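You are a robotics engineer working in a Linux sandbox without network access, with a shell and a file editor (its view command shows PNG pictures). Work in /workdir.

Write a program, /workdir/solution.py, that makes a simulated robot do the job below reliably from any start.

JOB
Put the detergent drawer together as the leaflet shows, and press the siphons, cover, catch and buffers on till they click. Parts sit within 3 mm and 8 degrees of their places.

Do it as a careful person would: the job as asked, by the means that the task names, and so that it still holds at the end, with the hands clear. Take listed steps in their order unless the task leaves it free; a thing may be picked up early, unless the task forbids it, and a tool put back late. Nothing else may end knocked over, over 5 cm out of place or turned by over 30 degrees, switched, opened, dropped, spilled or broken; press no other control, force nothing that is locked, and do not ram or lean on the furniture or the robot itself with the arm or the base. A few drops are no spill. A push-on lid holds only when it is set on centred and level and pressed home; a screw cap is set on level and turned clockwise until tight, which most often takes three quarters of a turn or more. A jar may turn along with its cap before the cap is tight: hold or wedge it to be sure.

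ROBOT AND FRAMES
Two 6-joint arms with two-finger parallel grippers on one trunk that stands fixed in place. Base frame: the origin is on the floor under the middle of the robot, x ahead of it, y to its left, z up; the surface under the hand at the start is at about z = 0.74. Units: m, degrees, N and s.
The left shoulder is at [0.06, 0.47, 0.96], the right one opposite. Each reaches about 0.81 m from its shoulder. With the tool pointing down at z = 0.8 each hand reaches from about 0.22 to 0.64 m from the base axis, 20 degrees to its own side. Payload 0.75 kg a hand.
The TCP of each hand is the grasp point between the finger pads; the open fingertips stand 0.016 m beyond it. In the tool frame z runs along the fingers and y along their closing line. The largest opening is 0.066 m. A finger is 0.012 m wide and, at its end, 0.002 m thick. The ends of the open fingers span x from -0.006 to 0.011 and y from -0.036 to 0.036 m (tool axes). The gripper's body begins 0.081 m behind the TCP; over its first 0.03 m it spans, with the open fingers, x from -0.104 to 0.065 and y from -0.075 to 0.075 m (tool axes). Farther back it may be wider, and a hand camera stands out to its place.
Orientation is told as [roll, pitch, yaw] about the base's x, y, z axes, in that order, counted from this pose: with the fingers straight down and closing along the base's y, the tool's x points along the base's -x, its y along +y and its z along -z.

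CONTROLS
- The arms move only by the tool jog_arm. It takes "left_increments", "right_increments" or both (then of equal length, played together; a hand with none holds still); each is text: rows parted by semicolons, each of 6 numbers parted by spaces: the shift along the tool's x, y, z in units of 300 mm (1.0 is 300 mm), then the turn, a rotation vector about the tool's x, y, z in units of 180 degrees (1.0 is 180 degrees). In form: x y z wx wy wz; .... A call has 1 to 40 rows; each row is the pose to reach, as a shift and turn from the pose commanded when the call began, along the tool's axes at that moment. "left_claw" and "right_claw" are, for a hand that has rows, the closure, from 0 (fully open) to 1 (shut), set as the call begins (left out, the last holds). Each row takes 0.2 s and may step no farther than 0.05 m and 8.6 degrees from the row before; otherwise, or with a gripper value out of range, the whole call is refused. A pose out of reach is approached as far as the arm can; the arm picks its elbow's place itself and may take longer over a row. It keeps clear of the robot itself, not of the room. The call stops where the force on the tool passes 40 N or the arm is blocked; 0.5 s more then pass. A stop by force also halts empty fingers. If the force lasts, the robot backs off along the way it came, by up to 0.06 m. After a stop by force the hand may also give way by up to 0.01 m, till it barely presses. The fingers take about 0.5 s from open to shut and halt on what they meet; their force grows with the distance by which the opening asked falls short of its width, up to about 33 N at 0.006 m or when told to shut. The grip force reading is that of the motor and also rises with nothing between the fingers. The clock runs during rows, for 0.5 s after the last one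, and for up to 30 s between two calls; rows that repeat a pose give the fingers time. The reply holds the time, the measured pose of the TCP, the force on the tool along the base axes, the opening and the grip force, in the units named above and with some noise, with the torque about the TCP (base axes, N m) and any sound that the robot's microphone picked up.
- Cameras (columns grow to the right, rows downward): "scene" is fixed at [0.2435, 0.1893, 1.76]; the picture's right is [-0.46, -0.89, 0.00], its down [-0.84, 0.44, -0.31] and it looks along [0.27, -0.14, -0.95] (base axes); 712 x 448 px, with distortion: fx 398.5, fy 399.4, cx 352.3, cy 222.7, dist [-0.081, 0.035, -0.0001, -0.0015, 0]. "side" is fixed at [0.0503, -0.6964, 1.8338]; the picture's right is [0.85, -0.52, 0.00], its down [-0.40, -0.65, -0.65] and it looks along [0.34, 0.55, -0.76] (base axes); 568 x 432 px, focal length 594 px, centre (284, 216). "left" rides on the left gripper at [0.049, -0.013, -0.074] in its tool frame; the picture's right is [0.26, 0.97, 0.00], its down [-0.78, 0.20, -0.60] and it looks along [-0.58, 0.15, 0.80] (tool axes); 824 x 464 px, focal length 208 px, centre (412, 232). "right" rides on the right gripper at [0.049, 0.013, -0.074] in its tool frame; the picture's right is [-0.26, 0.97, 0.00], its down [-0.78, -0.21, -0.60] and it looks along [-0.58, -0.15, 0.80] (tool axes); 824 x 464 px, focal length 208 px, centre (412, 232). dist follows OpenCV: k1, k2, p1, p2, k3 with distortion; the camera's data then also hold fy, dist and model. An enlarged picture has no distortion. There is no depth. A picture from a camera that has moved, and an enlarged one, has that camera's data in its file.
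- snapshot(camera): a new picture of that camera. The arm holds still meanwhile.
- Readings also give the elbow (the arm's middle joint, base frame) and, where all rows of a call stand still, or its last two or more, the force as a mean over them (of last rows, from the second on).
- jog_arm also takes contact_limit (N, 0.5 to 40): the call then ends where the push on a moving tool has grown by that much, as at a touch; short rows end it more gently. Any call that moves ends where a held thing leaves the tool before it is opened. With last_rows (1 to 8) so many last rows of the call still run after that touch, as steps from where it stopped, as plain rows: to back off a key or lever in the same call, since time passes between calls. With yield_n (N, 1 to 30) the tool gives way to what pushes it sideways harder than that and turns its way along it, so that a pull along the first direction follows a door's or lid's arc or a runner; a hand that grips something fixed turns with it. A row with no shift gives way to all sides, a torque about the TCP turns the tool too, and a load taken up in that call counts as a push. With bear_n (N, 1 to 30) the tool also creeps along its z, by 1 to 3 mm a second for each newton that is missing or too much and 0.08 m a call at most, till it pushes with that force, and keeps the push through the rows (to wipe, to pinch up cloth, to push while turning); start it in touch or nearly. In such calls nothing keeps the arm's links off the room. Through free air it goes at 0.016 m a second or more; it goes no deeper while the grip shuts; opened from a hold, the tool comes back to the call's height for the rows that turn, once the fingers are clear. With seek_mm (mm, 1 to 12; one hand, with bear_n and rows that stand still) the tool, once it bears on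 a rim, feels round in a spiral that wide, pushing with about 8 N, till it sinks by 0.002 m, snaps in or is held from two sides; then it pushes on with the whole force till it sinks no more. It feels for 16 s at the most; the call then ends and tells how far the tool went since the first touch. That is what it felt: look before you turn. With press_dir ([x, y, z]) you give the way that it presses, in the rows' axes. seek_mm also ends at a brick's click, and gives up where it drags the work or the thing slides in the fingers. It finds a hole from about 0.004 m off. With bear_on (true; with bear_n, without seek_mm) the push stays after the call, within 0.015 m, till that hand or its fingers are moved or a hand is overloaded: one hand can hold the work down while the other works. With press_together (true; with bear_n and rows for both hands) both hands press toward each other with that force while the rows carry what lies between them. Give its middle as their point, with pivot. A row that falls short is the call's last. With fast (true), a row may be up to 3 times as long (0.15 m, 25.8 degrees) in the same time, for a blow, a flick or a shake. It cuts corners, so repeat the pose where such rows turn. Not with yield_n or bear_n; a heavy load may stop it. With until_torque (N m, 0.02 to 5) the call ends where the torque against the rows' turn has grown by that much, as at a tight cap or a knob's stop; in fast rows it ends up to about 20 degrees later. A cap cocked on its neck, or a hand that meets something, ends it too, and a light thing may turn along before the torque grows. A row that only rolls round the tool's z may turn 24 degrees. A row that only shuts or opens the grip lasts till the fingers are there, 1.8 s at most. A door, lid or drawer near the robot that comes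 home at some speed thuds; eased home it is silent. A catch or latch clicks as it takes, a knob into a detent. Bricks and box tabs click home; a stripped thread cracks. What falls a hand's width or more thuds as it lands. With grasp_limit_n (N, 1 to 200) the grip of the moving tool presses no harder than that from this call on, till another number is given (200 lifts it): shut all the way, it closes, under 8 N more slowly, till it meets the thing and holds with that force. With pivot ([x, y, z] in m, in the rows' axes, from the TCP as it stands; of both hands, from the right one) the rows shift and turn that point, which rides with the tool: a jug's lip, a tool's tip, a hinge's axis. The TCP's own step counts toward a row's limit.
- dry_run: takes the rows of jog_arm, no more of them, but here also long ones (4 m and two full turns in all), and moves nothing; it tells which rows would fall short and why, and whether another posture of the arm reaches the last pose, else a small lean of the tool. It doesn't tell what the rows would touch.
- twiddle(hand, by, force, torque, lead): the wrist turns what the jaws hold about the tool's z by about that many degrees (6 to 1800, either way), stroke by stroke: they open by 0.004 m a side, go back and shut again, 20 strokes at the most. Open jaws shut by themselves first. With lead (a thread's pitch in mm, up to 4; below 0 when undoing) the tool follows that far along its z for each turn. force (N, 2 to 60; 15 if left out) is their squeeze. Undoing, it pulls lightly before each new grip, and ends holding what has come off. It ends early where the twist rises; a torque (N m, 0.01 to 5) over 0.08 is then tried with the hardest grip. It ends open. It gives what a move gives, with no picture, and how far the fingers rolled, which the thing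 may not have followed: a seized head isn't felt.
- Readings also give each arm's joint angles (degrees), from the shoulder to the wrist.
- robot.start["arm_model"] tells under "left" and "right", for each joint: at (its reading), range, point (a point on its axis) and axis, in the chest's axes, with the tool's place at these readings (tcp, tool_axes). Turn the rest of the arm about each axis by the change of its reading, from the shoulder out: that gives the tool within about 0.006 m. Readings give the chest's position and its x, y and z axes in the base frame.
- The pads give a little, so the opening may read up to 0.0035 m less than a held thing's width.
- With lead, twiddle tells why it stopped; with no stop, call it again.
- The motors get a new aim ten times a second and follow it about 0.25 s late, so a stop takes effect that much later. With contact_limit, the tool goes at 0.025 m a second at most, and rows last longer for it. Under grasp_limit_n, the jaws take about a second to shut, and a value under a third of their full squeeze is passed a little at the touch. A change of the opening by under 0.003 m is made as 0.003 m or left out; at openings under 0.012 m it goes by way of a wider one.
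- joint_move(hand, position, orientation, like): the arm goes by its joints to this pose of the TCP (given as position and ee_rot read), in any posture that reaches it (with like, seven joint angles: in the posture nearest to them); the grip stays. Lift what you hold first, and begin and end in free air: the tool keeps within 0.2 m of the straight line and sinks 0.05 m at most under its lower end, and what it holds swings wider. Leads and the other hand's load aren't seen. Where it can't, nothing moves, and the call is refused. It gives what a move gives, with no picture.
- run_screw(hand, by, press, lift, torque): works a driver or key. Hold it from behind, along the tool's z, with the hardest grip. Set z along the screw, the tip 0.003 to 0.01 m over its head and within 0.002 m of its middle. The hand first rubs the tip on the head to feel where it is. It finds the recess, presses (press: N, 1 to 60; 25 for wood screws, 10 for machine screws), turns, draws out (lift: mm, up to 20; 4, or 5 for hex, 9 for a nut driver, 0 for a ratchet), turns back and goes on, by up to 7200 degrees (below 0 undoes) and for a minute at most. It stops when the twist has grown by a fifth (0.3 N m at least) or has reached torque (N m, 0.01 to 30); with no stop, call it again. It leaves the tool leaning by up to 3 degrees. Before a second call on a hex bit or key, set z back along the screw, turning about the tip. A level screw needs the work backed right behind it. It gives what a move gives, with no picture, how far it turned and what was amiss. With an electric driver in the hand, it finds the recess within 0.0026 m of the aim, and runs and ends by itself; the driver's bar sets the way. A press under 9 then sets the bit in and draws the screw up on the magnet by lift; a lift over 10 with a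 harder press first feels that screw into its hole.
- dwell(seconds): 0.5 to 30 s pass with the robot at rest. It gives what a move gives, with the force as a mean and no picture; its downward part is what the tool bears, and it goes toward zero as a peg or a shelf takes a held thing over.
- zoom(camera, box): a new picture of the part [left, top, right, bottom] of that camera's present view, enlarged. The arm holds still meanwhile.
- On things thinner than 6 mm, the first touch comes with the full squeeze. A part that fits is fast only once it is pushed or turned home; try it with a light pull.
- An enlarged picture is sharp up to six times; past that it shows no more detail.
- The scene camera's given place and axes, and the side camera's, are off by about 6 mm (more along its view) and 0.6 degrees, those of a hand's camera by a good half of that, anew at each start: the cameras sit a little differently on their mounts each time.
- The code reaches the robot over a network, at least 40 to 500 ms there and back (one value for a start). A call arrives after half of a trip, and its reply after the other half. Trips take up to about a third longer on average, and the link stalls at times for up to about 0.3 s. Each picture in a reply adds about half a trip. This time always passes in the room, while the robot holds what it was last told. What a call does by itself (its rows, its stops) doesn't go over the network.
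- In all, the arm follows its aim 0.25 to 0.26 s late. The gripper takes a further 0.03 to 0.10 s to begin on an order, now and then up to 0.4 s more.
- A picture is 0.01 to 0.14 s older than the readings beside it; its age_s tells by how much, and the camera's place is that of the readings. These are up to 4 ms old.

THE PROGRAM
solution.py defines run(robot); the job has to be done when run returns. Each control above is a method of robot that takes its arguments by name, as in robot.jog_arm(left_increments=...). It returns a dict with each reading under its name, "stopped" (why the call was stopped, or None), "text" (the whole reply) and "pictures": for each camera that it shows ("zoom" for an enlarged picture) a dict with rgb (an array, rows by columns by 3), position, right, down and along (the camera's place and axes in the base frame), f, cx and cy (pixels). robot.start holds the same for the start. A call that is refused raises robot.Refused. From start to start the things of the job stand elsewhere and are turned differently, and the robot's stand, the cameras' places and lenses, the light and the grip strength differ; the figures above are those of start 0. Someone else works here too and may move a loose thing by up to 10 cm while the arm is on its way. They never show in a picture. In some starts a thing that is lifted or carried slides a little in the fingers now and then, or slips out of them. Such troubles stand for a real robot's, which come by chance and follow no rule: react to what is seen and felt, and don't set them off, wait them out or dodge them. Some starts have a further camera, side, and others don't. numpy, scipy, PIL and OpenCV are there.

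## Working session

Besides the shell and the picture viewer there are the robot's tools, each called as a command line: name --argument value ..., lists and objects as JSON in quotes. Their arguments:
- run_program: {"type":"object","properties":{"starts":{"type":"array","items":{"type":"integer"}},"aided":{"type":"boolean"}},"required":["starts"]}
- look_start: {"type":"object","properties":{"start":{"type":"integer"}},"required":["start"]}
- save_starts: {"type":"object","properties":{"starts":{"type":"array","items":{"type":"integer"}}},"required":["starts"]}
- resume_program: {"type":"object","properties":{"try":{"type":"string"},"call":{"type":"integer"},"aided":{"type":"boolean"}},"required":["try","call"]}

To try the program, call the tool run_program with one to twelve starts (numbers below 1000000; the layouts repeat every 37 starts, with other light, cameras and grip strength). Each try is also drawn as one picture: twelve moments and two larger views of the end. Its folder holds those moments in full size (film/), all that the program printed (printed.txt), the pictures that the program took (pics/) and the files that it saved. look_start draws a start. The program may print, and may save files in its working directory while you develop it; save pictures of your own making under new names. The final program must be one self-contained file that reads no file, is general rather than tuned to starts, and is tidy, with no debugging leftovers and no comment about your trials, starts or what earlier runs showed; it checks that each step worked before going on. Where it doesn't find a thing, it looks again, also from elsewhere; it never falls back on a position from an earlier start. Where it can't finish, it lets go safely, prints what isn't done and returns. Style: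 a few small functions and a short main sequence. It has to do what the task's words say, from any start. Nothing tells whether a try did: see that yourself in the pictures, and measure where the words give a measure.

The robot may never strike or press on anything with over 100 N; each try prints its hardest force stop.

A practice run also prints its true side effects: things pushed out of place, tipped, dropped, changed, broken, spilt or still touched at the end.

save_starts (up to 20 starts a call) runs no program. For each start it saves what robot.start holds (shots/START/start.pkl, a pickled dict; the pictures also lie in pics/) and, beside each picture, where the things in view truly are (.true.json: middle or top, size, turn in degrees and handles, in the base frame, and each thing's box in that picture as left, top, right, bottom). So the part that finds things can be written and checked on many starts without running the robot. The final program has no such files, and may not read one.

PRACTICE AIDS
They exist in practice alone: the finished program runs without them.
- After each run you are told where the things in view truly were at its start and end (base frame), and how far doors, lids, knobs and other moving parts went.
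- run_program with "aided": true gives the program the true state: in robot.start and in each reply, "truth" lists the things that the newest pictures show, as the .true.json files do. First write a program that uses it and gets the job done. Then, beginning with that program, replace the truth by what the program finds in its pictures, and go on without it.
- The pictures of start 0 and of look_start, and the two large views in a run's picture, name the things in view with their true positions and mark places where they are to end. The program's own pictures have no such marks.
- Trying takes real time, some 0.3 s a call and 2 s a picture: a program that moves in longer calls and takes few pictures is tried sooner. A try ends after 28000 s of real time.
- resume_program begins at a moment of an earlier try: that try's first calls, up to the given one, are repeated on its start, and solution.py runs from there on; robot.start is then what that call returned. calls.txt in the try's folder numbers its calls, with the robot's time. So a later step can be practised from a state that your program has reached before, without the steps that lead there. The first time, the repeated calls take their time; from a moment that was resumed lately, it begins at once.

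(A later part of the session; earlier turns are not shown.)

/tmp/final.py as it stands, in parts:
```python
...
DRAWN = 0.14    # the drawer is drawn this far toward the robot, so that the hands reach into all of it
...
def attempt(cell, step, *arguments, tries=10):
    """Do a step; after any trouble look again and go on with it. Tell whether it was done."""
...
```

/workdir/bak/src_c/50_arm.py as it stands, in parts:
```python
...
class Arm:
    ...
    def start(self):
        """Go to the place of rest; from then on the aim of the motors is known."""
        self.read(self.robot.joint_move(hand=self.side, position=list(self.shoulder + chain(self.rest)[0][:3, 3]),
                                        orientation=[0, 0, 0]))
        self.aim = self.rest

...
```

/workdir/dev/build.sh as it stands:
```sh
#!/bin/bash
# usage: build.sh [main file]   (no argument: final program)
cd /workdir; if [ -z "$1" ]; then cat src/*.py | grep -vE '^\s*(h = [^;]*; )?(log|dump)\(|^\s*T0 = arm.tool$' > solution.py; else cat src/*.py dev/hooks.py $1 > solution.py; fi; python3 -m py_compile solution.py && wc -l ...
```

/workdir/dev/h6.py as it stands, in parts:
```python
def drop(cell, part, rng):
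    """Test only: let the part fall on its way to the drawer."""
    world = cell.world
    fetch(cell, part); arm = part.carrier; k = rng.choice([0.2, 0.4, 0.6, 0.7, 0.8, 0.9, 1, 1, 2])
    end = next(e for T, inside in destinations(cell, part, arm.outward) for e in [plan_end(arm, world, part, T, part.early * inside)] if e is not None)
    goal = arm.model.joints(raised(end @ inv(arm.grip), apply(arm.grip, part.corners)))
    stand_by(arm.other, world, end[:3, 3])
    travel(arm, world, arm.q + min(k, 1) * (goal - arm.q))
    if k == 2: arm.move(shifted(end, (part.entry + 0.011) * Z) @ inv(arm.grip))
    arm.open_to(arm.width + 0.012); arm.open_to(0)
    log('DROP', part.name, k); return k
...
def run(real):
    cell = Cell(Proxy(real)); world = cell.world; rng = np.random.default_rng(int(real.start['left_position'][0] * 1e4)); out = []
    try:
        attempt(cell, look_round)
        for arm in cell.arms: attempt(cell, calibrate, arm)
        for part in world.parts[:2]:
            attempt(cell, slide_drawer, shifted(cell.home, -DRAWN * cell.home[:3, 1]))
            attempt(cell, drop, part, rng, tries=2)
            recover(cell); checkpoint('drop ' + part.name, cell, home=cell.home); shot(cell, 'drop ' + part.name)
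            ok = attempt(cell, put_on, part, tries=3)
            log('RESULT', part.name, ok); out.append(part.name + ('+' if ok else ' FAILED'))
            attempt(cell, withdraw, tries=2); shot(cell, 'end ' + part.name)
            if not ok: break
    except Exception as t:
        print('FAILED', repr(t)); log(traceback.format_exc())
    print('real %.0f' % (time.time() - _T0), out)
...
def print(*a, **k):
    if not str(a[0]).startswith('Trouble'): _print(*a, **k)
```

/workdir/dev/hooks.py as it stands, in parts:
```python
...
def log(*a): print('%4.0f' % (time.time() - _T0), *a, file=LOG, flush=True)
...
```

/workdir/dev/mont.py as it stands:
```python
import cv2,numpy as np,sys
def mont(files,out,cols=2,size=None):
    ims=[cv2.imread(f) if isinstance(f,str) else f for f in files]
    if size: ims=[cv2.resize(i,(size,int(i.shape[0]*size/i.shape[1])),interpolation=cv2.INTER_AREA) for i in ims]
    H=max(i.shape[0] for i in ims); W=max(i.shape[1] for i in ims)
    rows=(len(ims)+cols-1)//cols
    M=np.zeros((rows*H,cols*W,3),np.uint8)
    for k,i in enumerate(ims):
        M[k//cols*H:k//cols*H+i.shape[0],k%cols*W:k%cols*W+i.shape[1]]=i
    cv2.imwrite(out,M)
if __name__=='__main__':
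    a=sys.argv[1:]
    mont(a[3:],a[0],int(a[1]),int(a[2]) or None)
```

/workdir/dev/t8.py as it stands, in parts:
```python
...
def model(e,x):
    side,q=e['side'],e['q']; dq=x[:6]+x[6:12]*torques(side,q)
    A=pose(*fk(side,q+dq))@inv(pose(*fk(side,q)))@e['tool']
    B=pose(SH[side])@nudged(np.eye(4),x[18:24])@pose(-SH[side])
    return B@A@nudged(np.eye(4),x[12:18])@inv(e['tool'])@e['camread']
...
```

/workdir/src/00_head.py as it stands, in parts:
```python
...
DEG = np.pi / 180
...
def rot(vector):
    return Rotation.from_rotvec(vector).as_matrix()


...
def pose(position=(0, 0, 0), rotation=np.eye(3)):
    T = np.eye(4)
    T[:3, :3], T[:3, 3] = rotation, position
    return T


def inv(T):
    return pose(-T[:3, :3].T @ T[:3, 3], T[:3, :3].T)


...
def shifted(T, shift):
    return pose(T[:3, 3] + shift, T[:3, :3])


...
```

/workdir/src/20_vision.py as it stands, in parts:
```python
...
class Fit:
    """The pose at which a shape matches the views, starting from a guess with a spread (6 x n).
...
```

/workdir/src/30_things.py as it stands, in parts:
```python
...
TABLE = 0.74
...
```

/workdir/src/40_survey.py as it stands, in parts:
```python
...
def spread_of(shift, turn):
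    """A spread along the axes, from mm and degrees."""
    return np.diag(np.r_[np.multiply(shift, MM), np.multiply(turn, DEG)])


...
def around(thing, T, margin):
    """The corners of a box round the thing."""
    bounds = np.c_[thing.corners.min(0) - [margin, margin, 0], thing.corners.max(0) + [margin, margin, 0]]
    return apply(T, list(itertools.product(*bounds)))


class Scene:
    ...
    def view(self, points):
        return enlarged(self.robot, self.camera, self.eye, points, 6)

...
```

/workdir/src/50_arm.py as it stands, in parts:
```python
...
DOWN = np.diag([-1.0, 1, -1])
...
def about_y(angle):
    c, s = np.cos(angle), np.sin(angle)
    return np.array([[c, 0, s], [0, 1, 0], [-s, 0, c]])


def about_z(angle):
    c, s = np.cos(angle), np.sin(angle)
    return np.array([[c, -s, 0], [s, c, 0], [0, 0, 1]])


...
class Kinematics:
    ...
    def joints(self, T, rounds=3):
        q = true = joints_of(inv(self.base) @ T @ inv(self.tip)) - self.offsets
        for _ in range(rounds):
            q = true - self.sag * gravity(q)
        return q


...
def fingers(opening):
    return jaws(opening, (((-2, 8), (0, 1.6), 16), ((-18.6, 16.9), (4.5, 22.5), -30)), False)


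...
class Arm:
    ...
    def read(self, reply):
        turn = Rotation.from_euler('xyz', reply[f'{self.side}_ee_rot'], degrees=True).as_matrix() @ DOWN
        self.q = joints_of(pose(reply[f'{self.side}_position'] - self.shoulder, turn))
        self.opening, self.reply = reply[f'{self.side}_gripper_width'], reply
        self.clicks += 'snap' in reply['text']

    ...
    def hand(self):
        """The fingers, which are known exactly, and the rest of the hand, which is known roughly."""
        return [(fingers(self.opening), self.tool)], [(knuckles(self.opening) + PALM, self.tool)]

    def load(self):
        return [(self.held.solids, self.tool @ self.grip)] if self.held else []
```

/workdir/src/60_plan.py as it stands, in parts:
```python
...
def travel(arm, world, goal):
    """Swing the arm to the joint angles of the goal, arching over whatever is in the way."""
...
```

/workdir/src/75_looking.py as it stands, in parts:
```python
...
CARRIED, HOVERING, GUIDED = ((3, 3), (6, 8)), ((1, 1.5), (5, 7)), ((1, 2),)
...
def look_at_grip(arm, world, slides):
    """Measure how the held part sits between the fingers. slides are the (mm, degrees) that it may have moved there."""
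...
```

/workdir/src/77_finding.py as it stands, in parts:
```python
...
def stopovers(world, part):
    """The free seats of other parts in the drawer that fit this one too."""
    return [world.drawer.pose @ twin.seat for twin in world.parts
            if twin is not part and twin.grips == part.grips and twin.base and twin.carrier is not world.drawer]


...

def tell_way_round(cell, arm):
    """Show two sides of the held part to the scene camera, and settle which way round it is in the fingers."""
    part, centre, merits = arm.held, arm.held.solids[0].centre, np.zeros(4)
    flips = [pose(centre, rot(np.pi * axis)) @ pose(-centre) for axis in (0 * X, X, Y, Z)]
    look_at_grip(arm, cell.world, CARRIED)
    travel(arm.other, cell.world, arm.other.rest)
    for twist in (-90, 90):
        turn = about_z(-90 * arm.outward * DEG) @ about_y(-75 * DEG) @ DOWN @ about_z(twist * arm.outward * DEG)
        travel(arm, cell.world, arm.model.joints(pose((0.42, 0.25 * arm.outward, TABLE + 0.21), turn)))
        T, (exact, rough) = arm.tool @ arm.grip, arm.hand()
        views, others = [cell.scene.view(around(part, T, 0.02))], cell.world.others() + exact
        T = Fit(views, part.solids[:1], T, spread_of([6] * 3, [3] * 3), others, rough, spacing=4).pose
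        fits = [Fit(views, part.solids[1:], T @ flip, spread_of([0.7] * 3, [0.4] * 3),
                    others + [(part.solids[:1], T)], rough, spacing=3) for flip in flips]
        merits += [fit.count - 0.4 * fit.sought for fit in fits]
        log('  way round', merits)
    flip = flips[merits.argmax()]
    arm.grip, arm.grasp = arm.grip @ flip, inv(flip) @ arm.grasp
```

View /workdir/v/m.jpg

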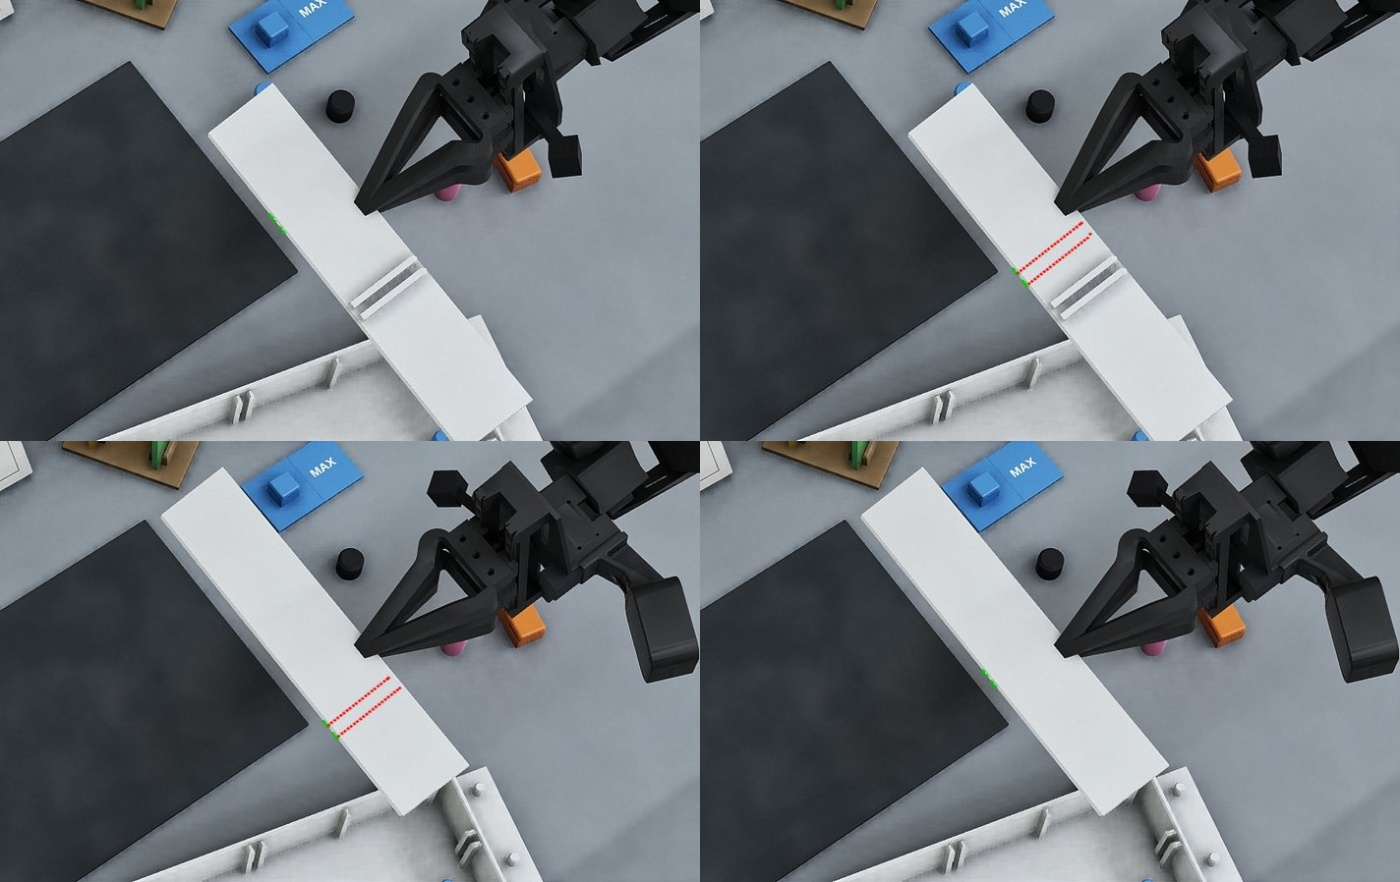

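```bash
cd /workdir; python3 - <<'E'
p='src/77_finding.py'; s=open(p).read()
i=s.index('def tell_way_round')
s=s[:i]+'''def detail_merits(world, arm, camera, flips):
    """How well a camera's view shows the details of the held part, with its body flipped each of these ways."""
    part, T, (exact, rough) = arm.held, arm.tool @ arm.grip, arm.hand()
    views, others = [camera.view(around(part, T, 0.02))], world.others() + exact
    T = Fit(views, part.solids[:1], T, spread_of((12, 6, 6), [3] * 3), others, rough, spacing=4).pose
    fits = [Fit(views, part.solids[1:], T @ flip, spread_of([0.7] * 3, [0.4] * 3), others + [(part.solids[:1], T)],
                rough, spacing=3) for flip in flips]
    log('  way round', np.array([fit.count - 0.35 * fit.sought for fit in fits]))
    return np.array([fit.count - 0.35 * fit.sought for fit in fits])


def tell_way_round(cell, arm):
    """Show two sides of the held part to the cameras, and settle which way round it is in the fingers."""
    centre, merits = arm.held.solids[0].centre, 0
    flips = [pose(centre, rot(np.pi * axis)) @ pose(-centre) for axis in (0 * X, X, Y, Z)]
    look_at_grip(arm, cell.world, CARRIED)
    travel(arm.other, cell.world, arm.other.rest)
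    for twist in (-90, 90):
        turn = about_z(-90 * arm.outward * DEG) @ about_y(-75 * DEG) @ DOWN @ about_z(twist * arm.outward * DEG)
        travel(arm, cell.world, arm.model.joints(pose((0.42, 0.25 * arm.outward, TABLE + 0.21), turn)))
        merits += sum(detail_merits(cell.world, arm, camera, flips) for camera in (cell.scene, arm))
    flip = flips[merits.argmax()]
    arm.grip, arm.grasp = arm.grip @ flip, inv(flip) @ arm.grasp
'''
open(p,'w').write(s)
E
cat dev/h7.py; grep -n "def view" -A8 src/40_survey.py; grep -n "def enlarged" -A16 src/40_survey.py; grep CHECKPOINT runs/051_start15[247]/log.txt
```

```text
RESUME = '/workdir/runs/049_start24/cp_far_divider.pkl'
def run(real):
    cell, extra = restore(RESUME, real); cell.home = extra['home']; world = cell.world; out = []
    part = next(p for p in world.parts if not p.done)
    try:
        for arm in cell.arms: arm.read(real.start); arm.anchor(arm.rest)
        part.lose(); recover(cell)
        ok = attempt(cell, put_on, part, tries=3)
        log('RESULT', part.name, ok); out.append(part.name + ('+' if ok else ' FAILED'))
        attempt(cell, withdraw, tries=2)
        cv2.imwrite('end.jpg', cell.scene.view([(x, y, TABLE) for x in (0.3, 0.65) for y in (-0.25, 0.35)]).rgb[:, :, ::-1].astype(np.uint8))
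    except Exception as t:
        print('FAILED', repr(t)); log(traceback.format_exc())
    print('real %.0f' % (time.time() - _T0), out)
141:    def view(self, points):
142-        return enlarged(self.robot, self.camera, self.eye, points, 6)
143-
144-    def guesses(self, thing, T):
145-        """The poses to try for a thing that seems to be at T, and the holder that it stands in, if any."""
146-        carrier = None
147-        for holder in self.world.holders if thing in self.world.parts and thing.base else ():
148-            for y in SLOTS if holder.pose is not None else ():
149-                slot = holder.pose @ pose((0, y * MM, thing.base))
113:def enlarged(robot, camera, eye_pose, points, most):
114-    """A view of these points by the named camera, which is at eye_pose, enlarged at most so many times."""
115-    lens = robot.start['pictures'][camera]
116-    local = apply(inv(eye_pose), points)
117-    flat = local[:, :2] / np.maximum(local[:, 2:], 0.01)
118-    squares = np.minimum((flat ** 2).sum(1, keepdims=True), 1.5)
119-    k1, k2 = lens.get('dist', (0, 0))[:2]
120-    pixels = [lens['cx'], lens['cy']] + lens['f'] * flat * (1 + k1 * squares + k2 * squares ** 2)
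121-    size = np.array(lens['rgb'].shape[1::-1])
122-    low, high = np.clip(pixels.min(0), 0, size), np.clip(pixels.max(0), 0, size)
123-    span = size * np.clip(((high - low) / size).max(), 1 / most, 1)
124-    corner = np.clip((low + high - span) / 2, 0, size - span)
125-    reply = robot.zoom(camera=camera, box=[int(v) for v in (*corner, *(corner + span))])
126-    return View(reply['pictures']['zoom'], eye_pose)
127-
128-
129-def around(thing, T, margin):
runs/051_start152/log.txt: 302 CHECKPOINT drop far divider call 118
runs/051_start154/log.txt: 334 CHECKPOINT drop far divider call 117
runs/051_start157/log.txt: 276 CHECKPOINT drop far divider call 116
runs/051_start157/log.txt: 821 CHECKPOINT drop near divider call 253
```

```bash
cd /workdir; python3 - <<'E'
s=open('dev/h7.py').read()
s=s.replace("""RESUME = '/workdir/runs/049_start24/cp_far_divider.pkl'
def run(real):
""","""PATHS = ['/workdir/runs/051_start152/cp_drop_far_divider.pkl', '/workdir/runs/051_start154/cp_drop_far_divider.pkl', '/workdir/runs/051_start157/cp_drop_near_divider.pkl']
def run(real):
    RESUME = min(PATHS, key=lambda p: abs(max(a['reply']['time_s'] for a in pickle.load(open(p, 'rb'))['arms']) - real.start['time_s'])); print(RESUME)
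""")
open('dev/h7.py','w').write(s)
import pickle
E
dev/build.sh dev/h7.py; for s in 152 154; do sed -n '116,120p' runs/051_start$s/calls.txt | cut -c1-80; done;  sed -n '252,255p' runs/051_start157/calls.txt | cut -c1-80
```

```text
2166 solution.py
116 234.6 s zoom
117 235.3 s zoom
118 236.1 s zoom
119 236.6 s zoom
120 237.0 s zoom
116 255.0 s zoom
117 255.8 s zoom
118 256.5 s zoom
119 257.1 s zoom
120 259.6 s jog_arm
252 461.2 s zoom
253 461.5 s zoom
254 461.6 s zoom
255 461.7 s zoom
```

resume_program --try "051_start157" --call 253

```text
start 157: the program ran to its end; ended at 673 s after 121 calls; force stops 0; side effects: none; picture: runs/052_start157/film.png
truly, at the start (base frame, m): long divider middle [0.549, 0.289, 0.768], turned -3.0 degrees; long divider middle [0.547, 0.241, 0.768], turned -3.0 degrees; liquid gate middle [0.646, -0.214, 0.776], turned -88.0 degrees; prewash baffle middle [0.694, -0.212, 0.776], turned -88.0 degrees; powder sieve middle [0.754, -0.299, 0.771], turned -76.0 degrees; drawer front middle [0.503, 0.413, 0.77], turned -54.0 degrees; blue siphon middle [0.532, -0.175, 0.76], turned -103.0 degrees; pink siphon middle [0.436, -0.172, 0.76], turned -117.0 degrees; softener cover middle [0.655, -0.332, 0.749], turned -69.0 degrees; rubber buffer middle [0.566, -0.228, 0.748], turned -76.0 degrees; rubber buffer middle [0.398, -0.163, 0.748], turned -101.0 degrees; release catch middle [0.464, -0.331, 0.749], turned -53.0 degrees; detergent drawer middle [0.55, 0.018, 0.773], turned -90.0 degrees; divider holder middle [0.548, 0.268, 0.748], turned -93.0 degrees; gate holder middle [0.67, -0.213, 0.748], turned -88.0 degrees
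truly, at the end (base frame, m): long divider middle [0.392, 0.021, 0.768], turned -88.0 degrees; long divider middle [0.437, 0.022, 0.77], turned 92.0 degrees; liquid gate middle [0.646, -0.214, 0.776], turned -88.0 degrees; prewash baffle middle [0.694, -0.212, 0.776], turned -88.0 degrees; powder sieve middle [0.754, -0.299, 0.771], turned -76.0 degrees; drawer front middle [0.503, 0.413, 0.77], turned -54.0 degrees; blue siphon middle [0.532, -0.175, 0.76], turned -103.0 degrees; pink siphon middle [0.436, -0.172, 0.76], turned -117.0 degrees; softener cover middle [0.655, -0.332, 0.749], turned -69.0 degrees; rubber buffer middle [0.566, -0.228, 0.748], turned -76.0 degrees; rubber buffer middle [0.398, -0.163, 0.748], turned -101.0 degrees; release catch middle [0.464, -0.331, 0.749], turned -53.0 degrees
/workdir/runs/051_start157/cp_drop_near_divider.pkl
real 727 ['near divider+']
```

resume_program --try "051_start152" --call 118

```text
start 152: the program ran to its end; ended at 998 s after 360 calls; force stops 0; side effects: sd divider1 is still touched; picture: runs/053_start152/film.png
truly, at the start (base frame, m): long divider middle [0.507, 0.186, 0.768], turned 12.0 degrees; long divider middle [0.517, 0.139, 0.768], turned 12.0 degrees; liquid gate middle [0.683, -0.29, 0.776], turned -57.0 degrees; prewash baffle middle [0.723, -0.264, 0.776], turned -57.0 degrees; powder sieve middle [0.685, -0.393, 0.771], turned -55.0 degrees; drawer front middle [0.466, 0.298, 0.77], turned -68.0 degrees; blue siphon middle [0.558, -0.293, 0.76], turned -81.0 degrees; pink siphon middle [0.446, -0.36, 0.76], turned -113.0 degrees; softener cover middle [0.605, -0.353, 0.749], turned -89.0 degrees; rubber buffer middle [0.386, -0.262, 0.748], turned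 -120.0 degrees; rubber buffer middle [0.532, -0.338, 0.748], turned -112.0 degrees; release catch middle [0.43, -0.407, 0.749], turned -101.0 degrees; divider holder middle [0.512, 0.165, 0.748], turned -78.0 degrees; detergent drawer middle [0.55, -0.082, 0.773], turned -90.0 degrees
truly, at the end (base frame, m): long divider middle [0.507, 0.186, 0.768], turned 12.0 degrees; long divider middle [0.342, -0.438, 0.867], turned 178.0 degrees; liquid gate middle [0.683, -0.29, 0.776], turned -57.0 degrees; prewash baffle middle [0.723, -0.264, 0.776], turned -57.0 degrees; powder sieve middle [0.685, -0.393, 0.771], turned -55.0 degrees; drawer front middle [0.466, 0.298, 0.77], turned -68.0 degrees; blue siphon middle [0.558, -0.293, 0.76], turned -81.0 degrees; pink siphon middle [0.446, -0.36, 0.76], turned -113.0 degrees; softener cover middle [0.605, -0.353, 0.749], turned -89.0 degrees; rubber buffer middle [0.386, -0.262, 0.748], turned -120.0 degrees; rubber buffer middle [0.532, -0.338, 0.748], turned -112.0 degrees; release catch middle [0.43, -0.407, 0.749], turned -101.0 degrees; detergent drawer middle [0.415, -0.086, 0.772], turned -90.0 degrees; gate holder middle [0.703, -0.277, 0.748], turned -57.0 degrees
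/workdir/runs/051_start154/cp_drop_far_divider.pkl
Trouble: the fingers did not close on the far divider.
Trouble: the far divider cannot be reached.
Trouble: the far divider is not in the fingers as it should be.
real 1302 ['far divider FAILED']
```

resume_program --try "051_start154" --call 117

```text
start 154: the program ran to its end; ended at 453 s after 106 calls; force stops 0; side effects: none; picture: runs/054_start154/film.png
truly, at the start (base frame, m): long divider middle [0.53, 0.194, 0.768], turned 14.0 degrees; long divider middle [0.542, 0.147, 0.768], turned 14.0 degrees; liquid gate middle [0.676, -0.31, 0.776], turned -97.0 degrees; prewash baffle middle [0.724, -0.317, 0.776], turned -97.0 degrees; powder sieve middle [0.717, -0.405, 0.771], turned -85.0 degrees; drawer front middle [0.608, 0.311, 0.77], turned -103.0 degrees; blue siphon middle [0.424, -0.265, 0.76], turned -71.0 degrees; pink siphon middle [0.561, -0.368, 0.76], turned -89.0 degrees; softener cover middle [0.629, -0.414, 0.749], turned -73.0 degrees; rubber buffer middle [0.574, -0.312, 0.748], turned -60.0 degrees; rubber buffer middle [0.508, -0.323, 0.748], turned -76.0 degrees; release catch middle [0.458, -0.396, 0.749], turned -76.0 degrees; divider holder middle [0.536, 0.173, 0.748], turned -76.0 degrees; detergent drawer middle [0.55, -0.082, 0.773], turned -90.0 degrees
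truly, at the end (base frame, m): long divider middle [0.531, 0.194, 0.768], turned 14.0 degrees; long divider middle [0.438, -0.083, 0.77], turned 89.0 degrees; liquid gate middle [0.676, -0.31, 0.776], turned -97.0 degrees; prewash baffle middle [0.724, -0.317, 0.776], turned -97.0 degrees; powder sieve middle [0.717, -0.405, 0.771], turned -85.0 degrees; drawer front middle [0.608, 0.311, 0.77], turned -103.0 degrees; blue siphon middle [0.424, -0.265, 0.76], turned -71.0 degrees; pink siphon middle [0.561, -0.368, 0.76], turned -89.0 degrees; softener cover middle [0.629, -0.414, 0.749], turned -73.0 degrees; rubber buffer middle [0.574, -0.312, 0.748], turned -60.0 degrees; rubber buffer middle [0.508, -0.323, 0.748], turned -76.0 degrees; release catch middle [0.458, -0.396, 0.749], turned -76.0 degrees
/workdir/runs/051_start154/cp_drop_far_divider.pkl
real 384 ['far divider+']
```

```bash
cd /workdir; ls runs | tail -4; for r in 052_start157 054_start154; do echo == $r; grep -E "RESULT|TROUBLE|STOPPED|PLAN|poses|HAND|way round|inspect" runs/$r/log.txt | cut -c1-150; done
python3 - <<'E'
s=open('dev/h7.py').read().split('\n')
s[0]="RESUME = '/workdir/runs/051_start152/cp_drop_far_divider.pkl'"
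s=[l for l in s if 'RESUME = min(' not in l]
open('dev/h7.py','w').write('\n'.join(s))
E
dev/build.sh dev/h7.py
```

```text
051_start157
052_start157
053_start152
054_start154
== 052_start157
 510   poses 17 [(1.94, 0.2), (1.81, -0.2), (1.79, -0.0), (1.77, 0.1), (1.69, -0.1)]
 512 PLAN near_divider left cost 4.3 pinch P [ 0. -1.  0.] [ 3.  12.5 23. ] 0.046
 577   way round [ 0.68  0.43 -6.   -0.77]
 579   way round [  0.   -16.72   0.   -12.41]
 591   way round [ 5.22 -2.35 -4.33  6.12]
 593   way round [  0.   -18.17   1.07 -30.32]
 596 HAND left [-0.21  0.   -0.98] [-40.78   0.    46.34] 0.004 [0.43 0.07 0.89]
 712   inspect near divider s0.64 n155 [0.41 0.22]
 712 RESULT near divider True
== 054_start154
 223   poses 2 [(0.96, 1.0)]
 223 PLAN far_divider right cost 1.9 lean 0 [-2.5  0.  46. ] 0.004 True
 277   way round [12.26  5.09 -1.93  3.13]
 278   way round [11.98 -4.08  0.    0.  ]
 287   way round [ 3.14 -3.94  2.29 -3.96]
 289   way round [ 7.45 -6.25  0.    0.  ]
 364   inspect far divider s0.79 n164 [0.26 0.18]
 364 RESULT far divider True
2165 solution.py
```

resume_program --try "051_start152" --call 118

```text
start 152: the program ran to its end; ended at 415 s after 107 calls; force stops 0; side effects: none; picture: runs/055_start152/film.png
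truly, at the start (base frame, m): long divider middle [0.507, 0.186, 0.768], turned 12.0 degrees; long divider middle [0.517, 0.139, 0.768], turned 12.0 degrees; liquid gate middle [0.683, -0.29, 0.776], turned -57.0 degrees; prewash baffle middle [0.723, -0.264, 0.776], turned -57.0 degrees; powder sieve middle [0.685, -0.393, 0.771], turned -55.0 degrees; drawer front middle [0.466, 0.298, 0.77], turned -68.0 degrees; blue siphon middle [0.558, -0.293, 0.76], turned -81.0 degrees; pink siphon middle [0.446, -0.36, 0.76], turned -113.0 degrees; softener cover middle [0.605, -0.353, 0.749], turned -89.0 degrees; rubber buffer middle [0.386, -0.262, 0.748], turned -120.0 degrees; rubber buffer middle [0.532, -0.338, 0.748], turned -112.0 degrees; release catch middle [0.43, -0.407, 0.749], turned -101.0 degrees; divider holder middle [0.512, 0.165, 0.748], turned -78.0 degrees; detergent drawer middle [0.55, -0.082, 0.773], turned -90.0 degrees
truly, at the end (base frame, m): long divider middle [0.507, 0.186, 0.768], turned 12.0 degrees; long divider middle [0.438, -0.082, 0.77], turned 90.0 degrees; liquid gate middle [0.683, -0.29, 0.776], turned -57.0 degrees; prewash baffle middle [0.723, -0.264, 0.776], turned -57.0 degrees; powder sieve middle [0.685, -0.393, 0.771], turned -55.0 degrees; drawer front middle [0.466, 0.298, 0.77], turned -68.0 degrees; blue siphon middle [0.558, -0.293, 0.76], turned -81.0 degrees; pink siphon middle [0.446, -0.36, 0.76], turned -113.0 degrees; softener cover middle [0.605, -0.353, 0.749], turned -89.0 degrees; rubber buffer middle [0.386, -0.262, 0.748], turned -120.0 degrees; rubber buffer middle [0.532, -0.338, 0.748], turned -112.0 degrees; release catch middle [0.43, -0.407, 0.749], turned -101.0 degrees
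real 200 ['far divider+']
```

```bash
cd /workdir; python3 - <<'E'
s=open('dev/h6.py').read()
s=s.replace("for part in world.parts[:2]:","for part in world.parts[-1:]:").replace("            attempt(cell, slide_drawer, shifted(cell.home, -DRAWN * cell.home[:3, 1]))\n","")
s=s.replace("[0.2, 0.4, 0.6, 0.7, 0.8, 0.9, 1, 1, 2]","[0.1, 0.3, 0.5, 0.7, 0.85]")
open('dev/h8.py','w').write(s)
E
dev/build.sh dev/h8.py
```

```text
2182 solution.py
```

run_program --starts '[158,159,160,161,162,163]'

```text
start 158: the program ran to its end; ended at 415 s after 190 calls; force stops 0; side effects: none; picture: runs/056_start158/film.png
truly, at the start (base frame, m): long divider middle [0.552, 0.18, 0.768], turned -1.0 degrees; long divider middle [0.551, 0.132, 0.768], turned -1.0 degrees; liquid gate middle [0.677, -0.305, 0.776], turned -107.0 degrees; prewash baffle middle [0.723, -0.319, 0.776], turned -107.0 degrees; powder sieve middle [0.695, -0.413, 0.771], turned -104.0 degrees; drawer front middle [0.637, 0.258, 0.77], turned -106.0 degrees; blue siphon middle [0.596, -0.308, 0.76], turned -113.0 degrees; pink siphon middle [0.556, -0.305, 0.76], turned -102.0 degrees; softener cover middle [0.621, -0.434, 0.749], turned -82.0 degrees; rubber buffer middle [0.393, -0.213, 0.748], turned -86.0 degrees; rubber buffer middle [0.414, -0.289, 0.748], turned -65.0 degrees; release catch middle [0.38, -0.346, 0.749], turned -114.0 degrees; detergent drawer middle [0.55, -0.082, 0.773], turned -90.0 degrees; divider holder middle [0.552, 0.158, 0.748], turned -91.0 degrees; gate holder middle [0.7, -0.312, 0.748], turned -107.0 degrees
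truly, at the end (base frame, m): long divider middle [0.552, 0.18, 0.768], turned -1.0 degrees; long divider middle [0.552, 0.132, 0.768], turned -1.0 degrees; liquid gate middle [0.677, -0.305, 0.776], turned -107.0 degrees; prewash baffle middle [0.723, -0.319, 0.776], turned -107.0 degrees; powder sieve middle [0.695, -0.413, 0.771], turned -104.0 degrees; drawer front middle [0.581, 0.086, 0.76], turned -91.0 degrees; blue siphon middle [0.596, -0.308, 0.76], turned -113.0 degrees; pink siphon middle [0.556, -0.305, 0.76], turned -102.0 degrees; softener cover middle [0.621, -0.434, 0.749], turned -82.0 degrees; rubber buffer middle [0.393, -0.213, 0.748], turned -86.0 degrees; rubber buffer middle [0.414, -0.289, 0.748], turned -65.0 degrees; release catch middle [0.38, -0.346, 0.749], turned -114.0 degrees
real 593 ['front FAILED']

start 159: the program ran to its end; ended at 509 s after 216 calls; force stops 0; side effects: none; picture: runs/056_start159/film.png
truly, at the start (base frame, m): long divider middle [0.512, 0.286, 0.768], turned -1.0 degrees; long divider middle [0.511, 0.238, 0.768], turned -1.0 degrees; liquid gate middle [0.612, -0.205, 0.776], turned -99.0 degrees; prewash baffle middle [0.66, -0.213, 0.776], turned -99.0 degrees; powder sieve middle [0.646, -0.338, 0.771], turned -96.0 degrees; drawer front middle [0.58, 0.377, 0.77], turned -115.0 degrees; blue siphon middle [0.54, -0.2, 0.76], turned -73.0 degrees; pink siphon middle [0.524, -0.268, 0.76], turned -123.0 degrees; softener cover middle [0.57, -0.35, 0.749], turned -106.0 degrees; rubber buffer middle [0.348, -0.13, 0.748], turned -110.0 degrees; rubber buffer middle [0.447, -0.269, 0.748], turned -101.0 degrees; release catch middle [0.416, -0.164, 0.749], turned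 -71.0 degrees; gate holder middle [0.636, -0.209, 0.748], turned -99.0 degrees; divider holder middle [0.512, 0.264, 0.748], turned -91.0 degrees; detergent drawer middle [0.55, 0.018, 0.773], turned -90.0 degrees
truly, at the end (base frame, m): long divider middle [0.512, 0.282, 0.767], turned -1.0 degrees; long divider middle [0.511, 0.235, 0.768], turned -1.0 degrees; liquid gate middle [0.612, -0.205, 0.776], turned -99.0 degrees; prewash baffle middle [0.66, -0.213, 0.776], turned -99.0 degrees; powder sieve middle [0.646, -0.338, 0.771], turned -96.0 degrees; drawer front middle [0.547, 0.155, 0.778], turned -89.0 degrees; blue siphon middle [0.54, -0.2, 0.76], turned -73.0 degrees; pink siphon middle [0.524, -0.268, 0.76], turned -123.0 degrees; softener cover middle [0.57, -0.35, 0.749], turned -106.0 degrees; rubber buffer middle [0.348, -0.13, 0.748], turned -110.0 degrees; rubber buffer middle [0.447, -0.269, 0.748], turned -101.0 degrees; release catch middle [0.416, -0.164, 0.749], turned -71.0 degrees
real 761 ['front+']

start 160: the program ran to its end; ended at 402 s after 215 calls; force stops 0; side effects: none; picture: runs/056_start160/film.png
truly, at the start (base frame, m): long divider middle [0.45, 0.3, 0.768], turned 2.0 degrees; long divider middle [0.452, 0.252, 0.768], turned 2.0 degrees; liquid gate middle [0.636, -0.21, 0.776], turned -100.0 degrees; prewash baffle middle [0.683, -0.218, 0.776], turned -100.0 degrees; powder sieve middle [0.695, -0.308, 0.771], turned -114.0 degrees; drawer front middle [0.467, 0.404, 0.77], turned -64.0 degrees; blue siphon middle [0.557, -0.186, 0.76], turned -76.0 degrees; pink siphon middle [0.569, -0.251, 0.76], turned -83.0 degrees; softener cover middle [0.587, -0.331, 0.749], turned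 -110.0 degrees; rubber buffer middle [0.416, -0.048, 0.748], turned -60.0 degrees; rubber buffer middle [0.38, -0.185, 0.748], turned -118.0 degrees; release catch middle [0.495, -0.34, 0.749], turned -67.0 degrees; detergent drawer middle [0.55, 0.018, 0.773], turned -90.0 degrees; divider holder middle [0.451, 0.279, 0.748], turned -88.0 degrees
truly, at the end (base frame, m): long divider middle [0.45, 0.3, 0.768], turned 2.0 degrees; long divider middle [0.451, 0.255, 0.768], turned 2.0 degrees; liquid gate middle [0.636, -0.21, 0.776], turned -100.0 degrees; prewash baffle middle [0.683, -0.218, 0.776], turned -100.0 degrees; powder sieve middle [0.695, -0.308, 0.771], turned -114.0 degrees; drawer front middle [0.549, 0.154, 0.778], turned -90.0 degrees; blue siphon middle [0.557, -0.186, 0.76], turned -76.0 degrees; pink siphon middle [0.569, -0.251, 0.76], turned -83.0 degrees; softener cover middle [0.587, -0.331, 0.749], turned -110.0 degrees; rubber buffer middle [0.416, -0.048, 0.748], turned -60.0 degrees; rubber buffer middle [0.38, -0.185, 0.748], turned -118.0 degrees; release catch middle [0.495, -0.34, 0.749], turned -67.0 degrees
real 644 ['front+']

start 161: the program ran to its end; ended at 463 s after 227 calls; force stops 0; side effects: none; picture: runs/056_start161/film.png
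truly, at the start (base frame, m): long divider middle [0.56, 0.29, 0.768], turned 5.0 degrees; long divider middle [0.564, 0.242, 0.768], turned 5.0 degrees; liquid gate middle [0.623, -0.219, 0.776], turned -94.0 degrees; prewash baffle middle [0.67, -0.223, 0.776], turned -94.0 degrees; powder sieve middle [0.659, -0.315, 0.771], turned -56.0 degrees; drawer front middle [0.448, 0.397, 0.77], turned -58.0 degrees; blue siphon middle [0.523, -0.201, 0.76], turned -94.0 degrees; pink siphon middle [0.562, -0.275, 0.76], turned -84.0 degrees; softener cover middle [0.587, -0.35, 0.749], turned -92.0 degrees; rubber buffer middle [0.403, -0.142, 0.748], turned -66.0 degrees; rubber buffer middle [0.441, -0.22, 0.748], turned -93.0 degrees; release catch middle [0.382, -0.272, 0.749], turned -121.0 degrees; detergent drawer middle [0.55, 0.018, 0.773], turned -90.0 degrees
truly, at the end (base frame, m): long divider middle [0.56, 0.291, 0.768], turned 5.0 degrees; long divider middle [0.564, 0.243, 0.768], turned 5.0 degrees; liquid gate middle [0.623, -0.219, 0.776], turned -94.0 degrees; prewash baffle middle [0.67, -0.223, 0.776], turned -94.0 degrees; powder sieve middle [0.659, -0.315, 0.771], turned -56.0 degrees; drawer front middle [0.55, 0.152, 0.778], turned -90.0 degrees; blue siphon middle [0.523, -0.201, 0.76], turned -94.0 degrees; pink siphon middle [0.562, -0.275, 0.76], turned -84.0 degrees; softener cover middle [0.587, -0.35, 0.749], turned -92.0 degrees; rubber buffer middle [0.403, -0.142, 0.748], turned -66.0 degrees; rubber buffer middle [0.441, -0.22, 0.748], turned -93.0 degrees; release catch middle [0.382, -0.272, 0.749], turned -121.0 degrees
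real 749 ['front+']

start 162: the program ran to its end; ended at 406 s after 204 calls; force stops 0; side effects: none; picture: runs/056_start162/film.png
truly, at the start (base frame, m): long divider middle [0.553, 0.193, 0.768], turned 7.0 degrees; long divider middle [0.559, 0.145, 0.768], turned 7.0 degrees; liquid gate middle [0.693, -0.309, 0.776], turned -83.0 degrees; prewash baffle middle [0.741, -0.303, 0.776], turned -83.0 degrees; powder sieve middle [0.695, -0.423, 0.771], turned -73.0 degrees; drawer front middle [0.629, 0.279, 0.77], turned -98.0 degrees; blue siphon middle [0.613, -0.279, 0.76], turned -66.0 degrees; pink siphon middle [0.418, -0.215, 0.76], turned -112.0 degrees; softener cover middle [0.582, -0.449, 0.749], turned -82.0 degrees; rubber buffer middle [0.474, -0.295, 0.748], turned -118.0 degrees; rubber buffer middle [0.427, -0.278, 0.748], turned -65.0 degrees; release catch middle [0.487, -0.426, 0.749], turned -112.0 degrees; detergent drawer middle [0.55, -0.082, 0.773], turned -90.0 degrees; divider holder middle [0.556, 0.172, 0.748], turned -83.0 degrees; gate holder middle [0.717, -0.306, 0.748], turned -83.0 degrees
truly, at the end (base frame, m): long divider middle [0.553, 0.193, 0.768], turned 7.0 degrees; long divider middle [0.559, 0.145, 0.768], turned 7.0 degrees; liquid gate middle [0.693, -0.309, 0.776], turned -83.0 degrees; prewash baffle middle [0.741, -0.303, 0.776], turned -83.0 degrees; powder sieve middle [0.695, -0.423, 0.771], turned -73.0 degrees; drawer front middle [0.552, 0.052, 0.778], turned -90.0 degrees; blue siphon middle [0.613, -0.279, 0.76], turned -66.0 degrees; pink siphon middle [0.418, -0.215, 0.76], turned -112.0 degrees; softener cover middle [0.582, -0.449, 0.749], turned -82.0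 degrees; rubber buffer middle [0.474, -0.295, 0.748], turned -118.0 degrees; rubber buffer middle [0.427, -0.278, 0.748], turned -65.0 degrees; release catch middle [0.487, -0.426, 0.749], turned -112.0 degrees
real 626 ['front+']

start 163: the program ran to its end; ended at 326 s after 199 calls; force stops 0; side effects: none; picture: runs/056_start163/film.png
truly, at the start (base frame, m): long divider middle [0.6, 0.267, 0.768], turned -2.0 degrees; long divider middle [0.598, 0.219, 0.768], turned -2.0 degrees; liquid gate middle [0.623, -0.194, 0.776], turned -88.0 degrees; prewash baffle middle [0.671, -0.192, 0.776], turned -88.0 degrees; powder sieve middle [0.667, -0.277, 0.771], turned -121.0 degrees; drawer front middle [0.536, 0.346, 0.77], turned -86.0 degrees; blue siphon middle [0.523, -0.205, 0.76], turned -98.0 degrees; pink siphon middle [0.515, -0.279, 0.76], turned -82.0 degrees; softener cover middle [0.57, -0.311, 0.749], turned -97.0 degrees; rubber buffer middle [0.423, -0.194, 0.748], turned -78.0 degrees; rubber buffer middle [0.38, -0.224, 0.748], turned -113.0 degrees; release catch middle [0.379, -0.166, 0.749], turned -96.0 degrees; gate holder middle [0.647, -0.193, 0.748], turned -88.0 degrees; detergent drawer middle [0.55, 0.018, 0.773], turned -90.0 degrees
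truly, at the end (base frame, m): long divider middle [0.599, 0.269, 0.768], turned -2.0 degrees; long divider middle [0.598, 0.217, 0.767], turned -2.0 degrees; liquid gate middle [0.623, -0.194, 0.776], turned -88.0 degrees; prewash baffle middle [0.671, -0.192, 0.776], turned -88.0 degrees; powder sieve middle [0.667, -0.277, 0.771], turned -121.0 degrees; drawer front middle [0.548, 0.153, 0.778], turned -90.0 degrees; blue siphon middle [0.523, -0.205, 0.76], turned -98.0 degrees; pink siphon middle [0.515, -0.279, 0.76], turned -82.0 degrees; softener cover middle [0.57, -0.311, 0.749], turned -97.0 degrees; rubber buffer middle [0.423, -0.194, 0.748], turned -78.0 degrees; rubber buffer middle [0.38, -0.224, 0.748], turned -113.0 degrees; release catch middle [0.379, -0.166, 0.749], turned -96.0 degrees
real 508 ['front+']
```

```bash
cd /workdir; for s in 158 159 160 161 162 163; do echo "== $s"; grep -E "DROP|RESULT|TROUBLE|STOPPED|PLAN|poses|HAND|way round|inspect" runs/056_start$s/log.txt | cut -c1-130 | tail -18; done; python3 dev/mont.py v/m.jpg 2 712 runs/056_start158/drop_front.jpg runs/056_start158/end_front.jpg
```

```text
== 158
 143 PLAN front left cost 2.9 lean -20 [ -0.   -20.39  66.37] 0.022 True
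 182 DROP front 0.7
 291   poses 17 [(1.13, -0.0), (1.06, 0.6), (0.76, -0.2)]
 302 TROUBLE the front cannot be reached ['  File "solution.py", line 1776, in fetch']
 403   poses 17 [(1.58, 0.1), (1.48, 0.2), (0.24, 0.3), (0.2, 0.7)]
 414 TROUBLE the front cannot be reached ['  File "solution.py", line 1776, in fetch']
 516   poses 17 [(0.67, 0.6), (0.64, -0.1), (0.29, 0.7)]
 529 PLAN front right cost 12.1 pinch P [-0.87  0.5   0.  ] [  7.16 -87.6   30.  ] 0.06
 570 TROUBLE the front is not where it was ['  File "solution.py", line 1194, in look_at']
 570 RESULT front False
== 159
 148 PLAN front left cost 0.6 lean -4 [ 0.    1.94 66.15] 0.022 True
 190 DROP front 0.3
 291   poses 0 []
 344   poses 12 [(1.81, -0.0), (1.75, 0.0), (1.7, -0.0), (1.21, -0.0), (0.33, 0.3)]
 362 PLAN front left cost 3.4 pinch P [-1.  0.  0.] [10. -3. 30.] 0.06
 435   way round [-28.28 -64.88 -48.23  42.71]
 437   way round [ 0.    0.   26.49 53.71]
 452   way round [ -3.93 -29.12  -5.01 -19.33]
 454   way round [  0.     0.   -89.66  19.68]
 481 HAND left [0.   0.71 0.71] [  0.   -35.86  -0.95] 0.022 [0.35 0.11 0.9 ]
 571 HAND right [ 0.    0.07 -1.  ] [ 0.    1.94 66.15] 0.022 [ 0.44 -0.06  0.88]
 736   inspect front s0.76 n300 [0.79 0.28]
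 736 RESULT front True
== 160
 126 PLAN front left cost 0.6 lean -4 [ 0.    1.94 66.15] 0.022 True
 164 DROP front 0.85
 248   poses 16 [(3.41, 0.1), (3.4, 0.2), (3.4, 0.1), (3.39, 0.1), (3.39, 0.2)]
 267 PLAN front left cost 3.9 pinch P [-1.  0.  0.] [10.  3. 30.] 0.06
 340   way round [165.52  61.4   29.2   40.52]
 342   way round [   0.      0.   -166.72  -30.66]
 356   way round [ 39.21  -9.01 -41.42 -15.44]
 358   way round [  0.     0.   -63.9  -13.88]
 384 HAND left [ 0.87 -0.5   0.  ] [-10.16  29.07  30.  ] 0.06 [ 0.37 -0.02  0.96]
 469 HAND right [ 0.  0. -1.] [  0.  -17.5  66. ] 0.022 [ 0.56 -0.08  0.88]
 622   inspect front s0.76 n322 [0.43 0.34]
 622 RESULT front True
== 161
 138 PLAN front left cost 0.8 lean 0 [  0.  -17.5  66. ] 0.022 True
 179 DROP front 0.7
 278   poses 17 []
 341   poses 17 [(2.28, -0.0), (2.25, 0.0), (2.22, -0.1), (2.18, 0.0), (2.17, -0.1)]
 366 PLAN front left cost 6.1 pinch P [-1.  0.  0.] [ 10. -77.  30.] 0.06
 435   way round [ 25.05  31.07  75.05 103.36]
 436   way round [ 0.    0.    7.6  -9.88]
 449   way round [ 26.95  29.11 159.39  36.43]
 451   way round [  0.     0.   -17.89   9.06]
 478 HAND left [0.   0.71 0.71] [  0.   -89.19  38.05] 0.022 [0.44 0.02 0.86]
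 559 HAND right [ 0.    0.07 -1.  ] [ 0.    1.94 66.15] 0.022 [0.47 0.01 0.86]
 726   inspect front s0.76 n299 [2.29 1.02]
 726 RESULT front True
== 162
 148 PLAN front left cost 3.1 lean -20 [ -0.   -20.39  66.37] 0.022 True
 184 DROP front 0.1
 282   poses 12 []
 352   poses 16 [(2.21, 1.0), (2.19, 1.0), (0.99, -1.0)]
 352 PLAN front left cost 3.1 lean -20 [ -0.   -20.39  66.37] 0.022 True
 414   way round [  33.29   21.19 -135.8   -83.78]
 416   way round [ 19.59 -13.97  44.09  14.97]
 430   way round [ 62.51 -19.59   4.62   0.  ]
 432   way round [ 17.89  -6.28 -17.76 -15.9 ]
 486 PLAN front left cost 3.8 lean -12 [  0.   -39.22  66.34] 0.022 True
 600   inspect front s0.78 n269 [0.42 0.65]
 600 RESULT front True
== 163
 129 PLAN front left cost 0.6 lean -4 [ 0.    1.94 66.15] 0.022 True
 166 DROP front 0.5
 273   poses 16 [(1.37, 1.0), (1.03, -1.0)]
 273 PLAN front left cost 2.1 lean 0 [ 0.  -2.5 66. ] 0.022 True
 328   way round [  -1.18 -147.53   10.4     0.  ]
 329   way round [ 15.3   78.28 -35.94  24.17]
 345   way round [ 22.19  25.1  -75.88  95.25]
 346   way round [-11.4  -43.81   0.    31.09]
 391 PLAN front left cost 0.7 lean 0 [  0.  -17.5  66. ] 0.022 True
 487   inspect front s0.86 n317 [0.73 0.11]
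 487 RESULT front True
```

View /workdir/v/m.jpg

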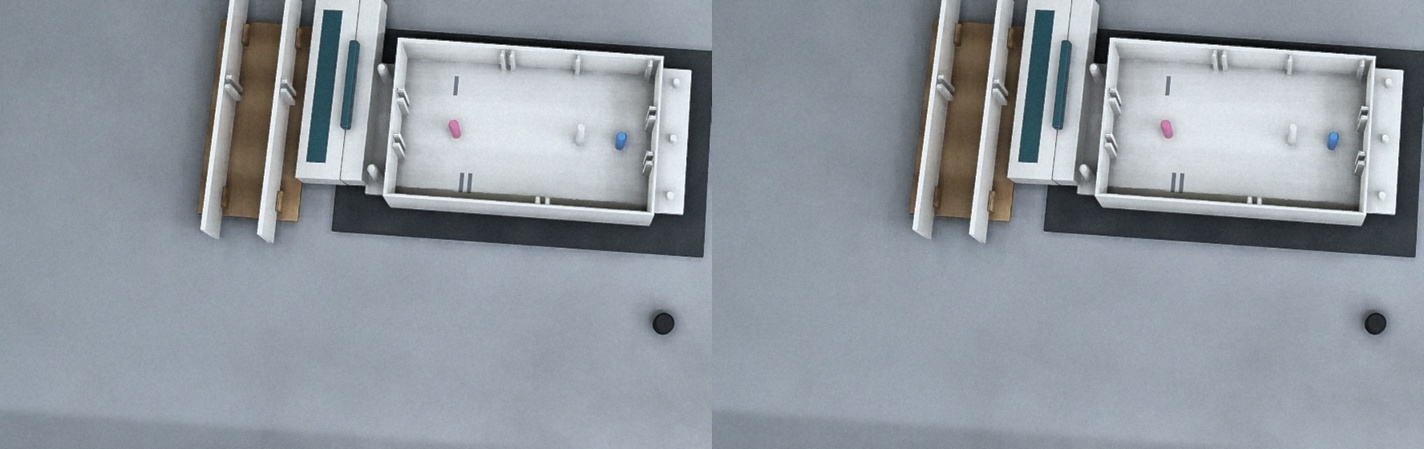

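```bash
cd /workdir; cp -r src bak/src_h; dev/build.sh dev/m4.py
cat dev/m4.py | head -40
```

```text
2163 solution.py
_put_on = put_on
def put_on(cell, part):
    _put_on(cell, part); checkpoint(part.name, cell, home=cell.home)
_cal = calibrate
def calibrate(cell, arm):
    _cal(cell, arm); checkpoint('cal', cell, home=cell.home)
_run = run
def run(real):
    try: _run(Proxy(real))
    except Exception as t:
        print('FAILED', repr(t)); log(traceback.format_exc())
    print('real %.0f' % (time.time() - _T0))
```

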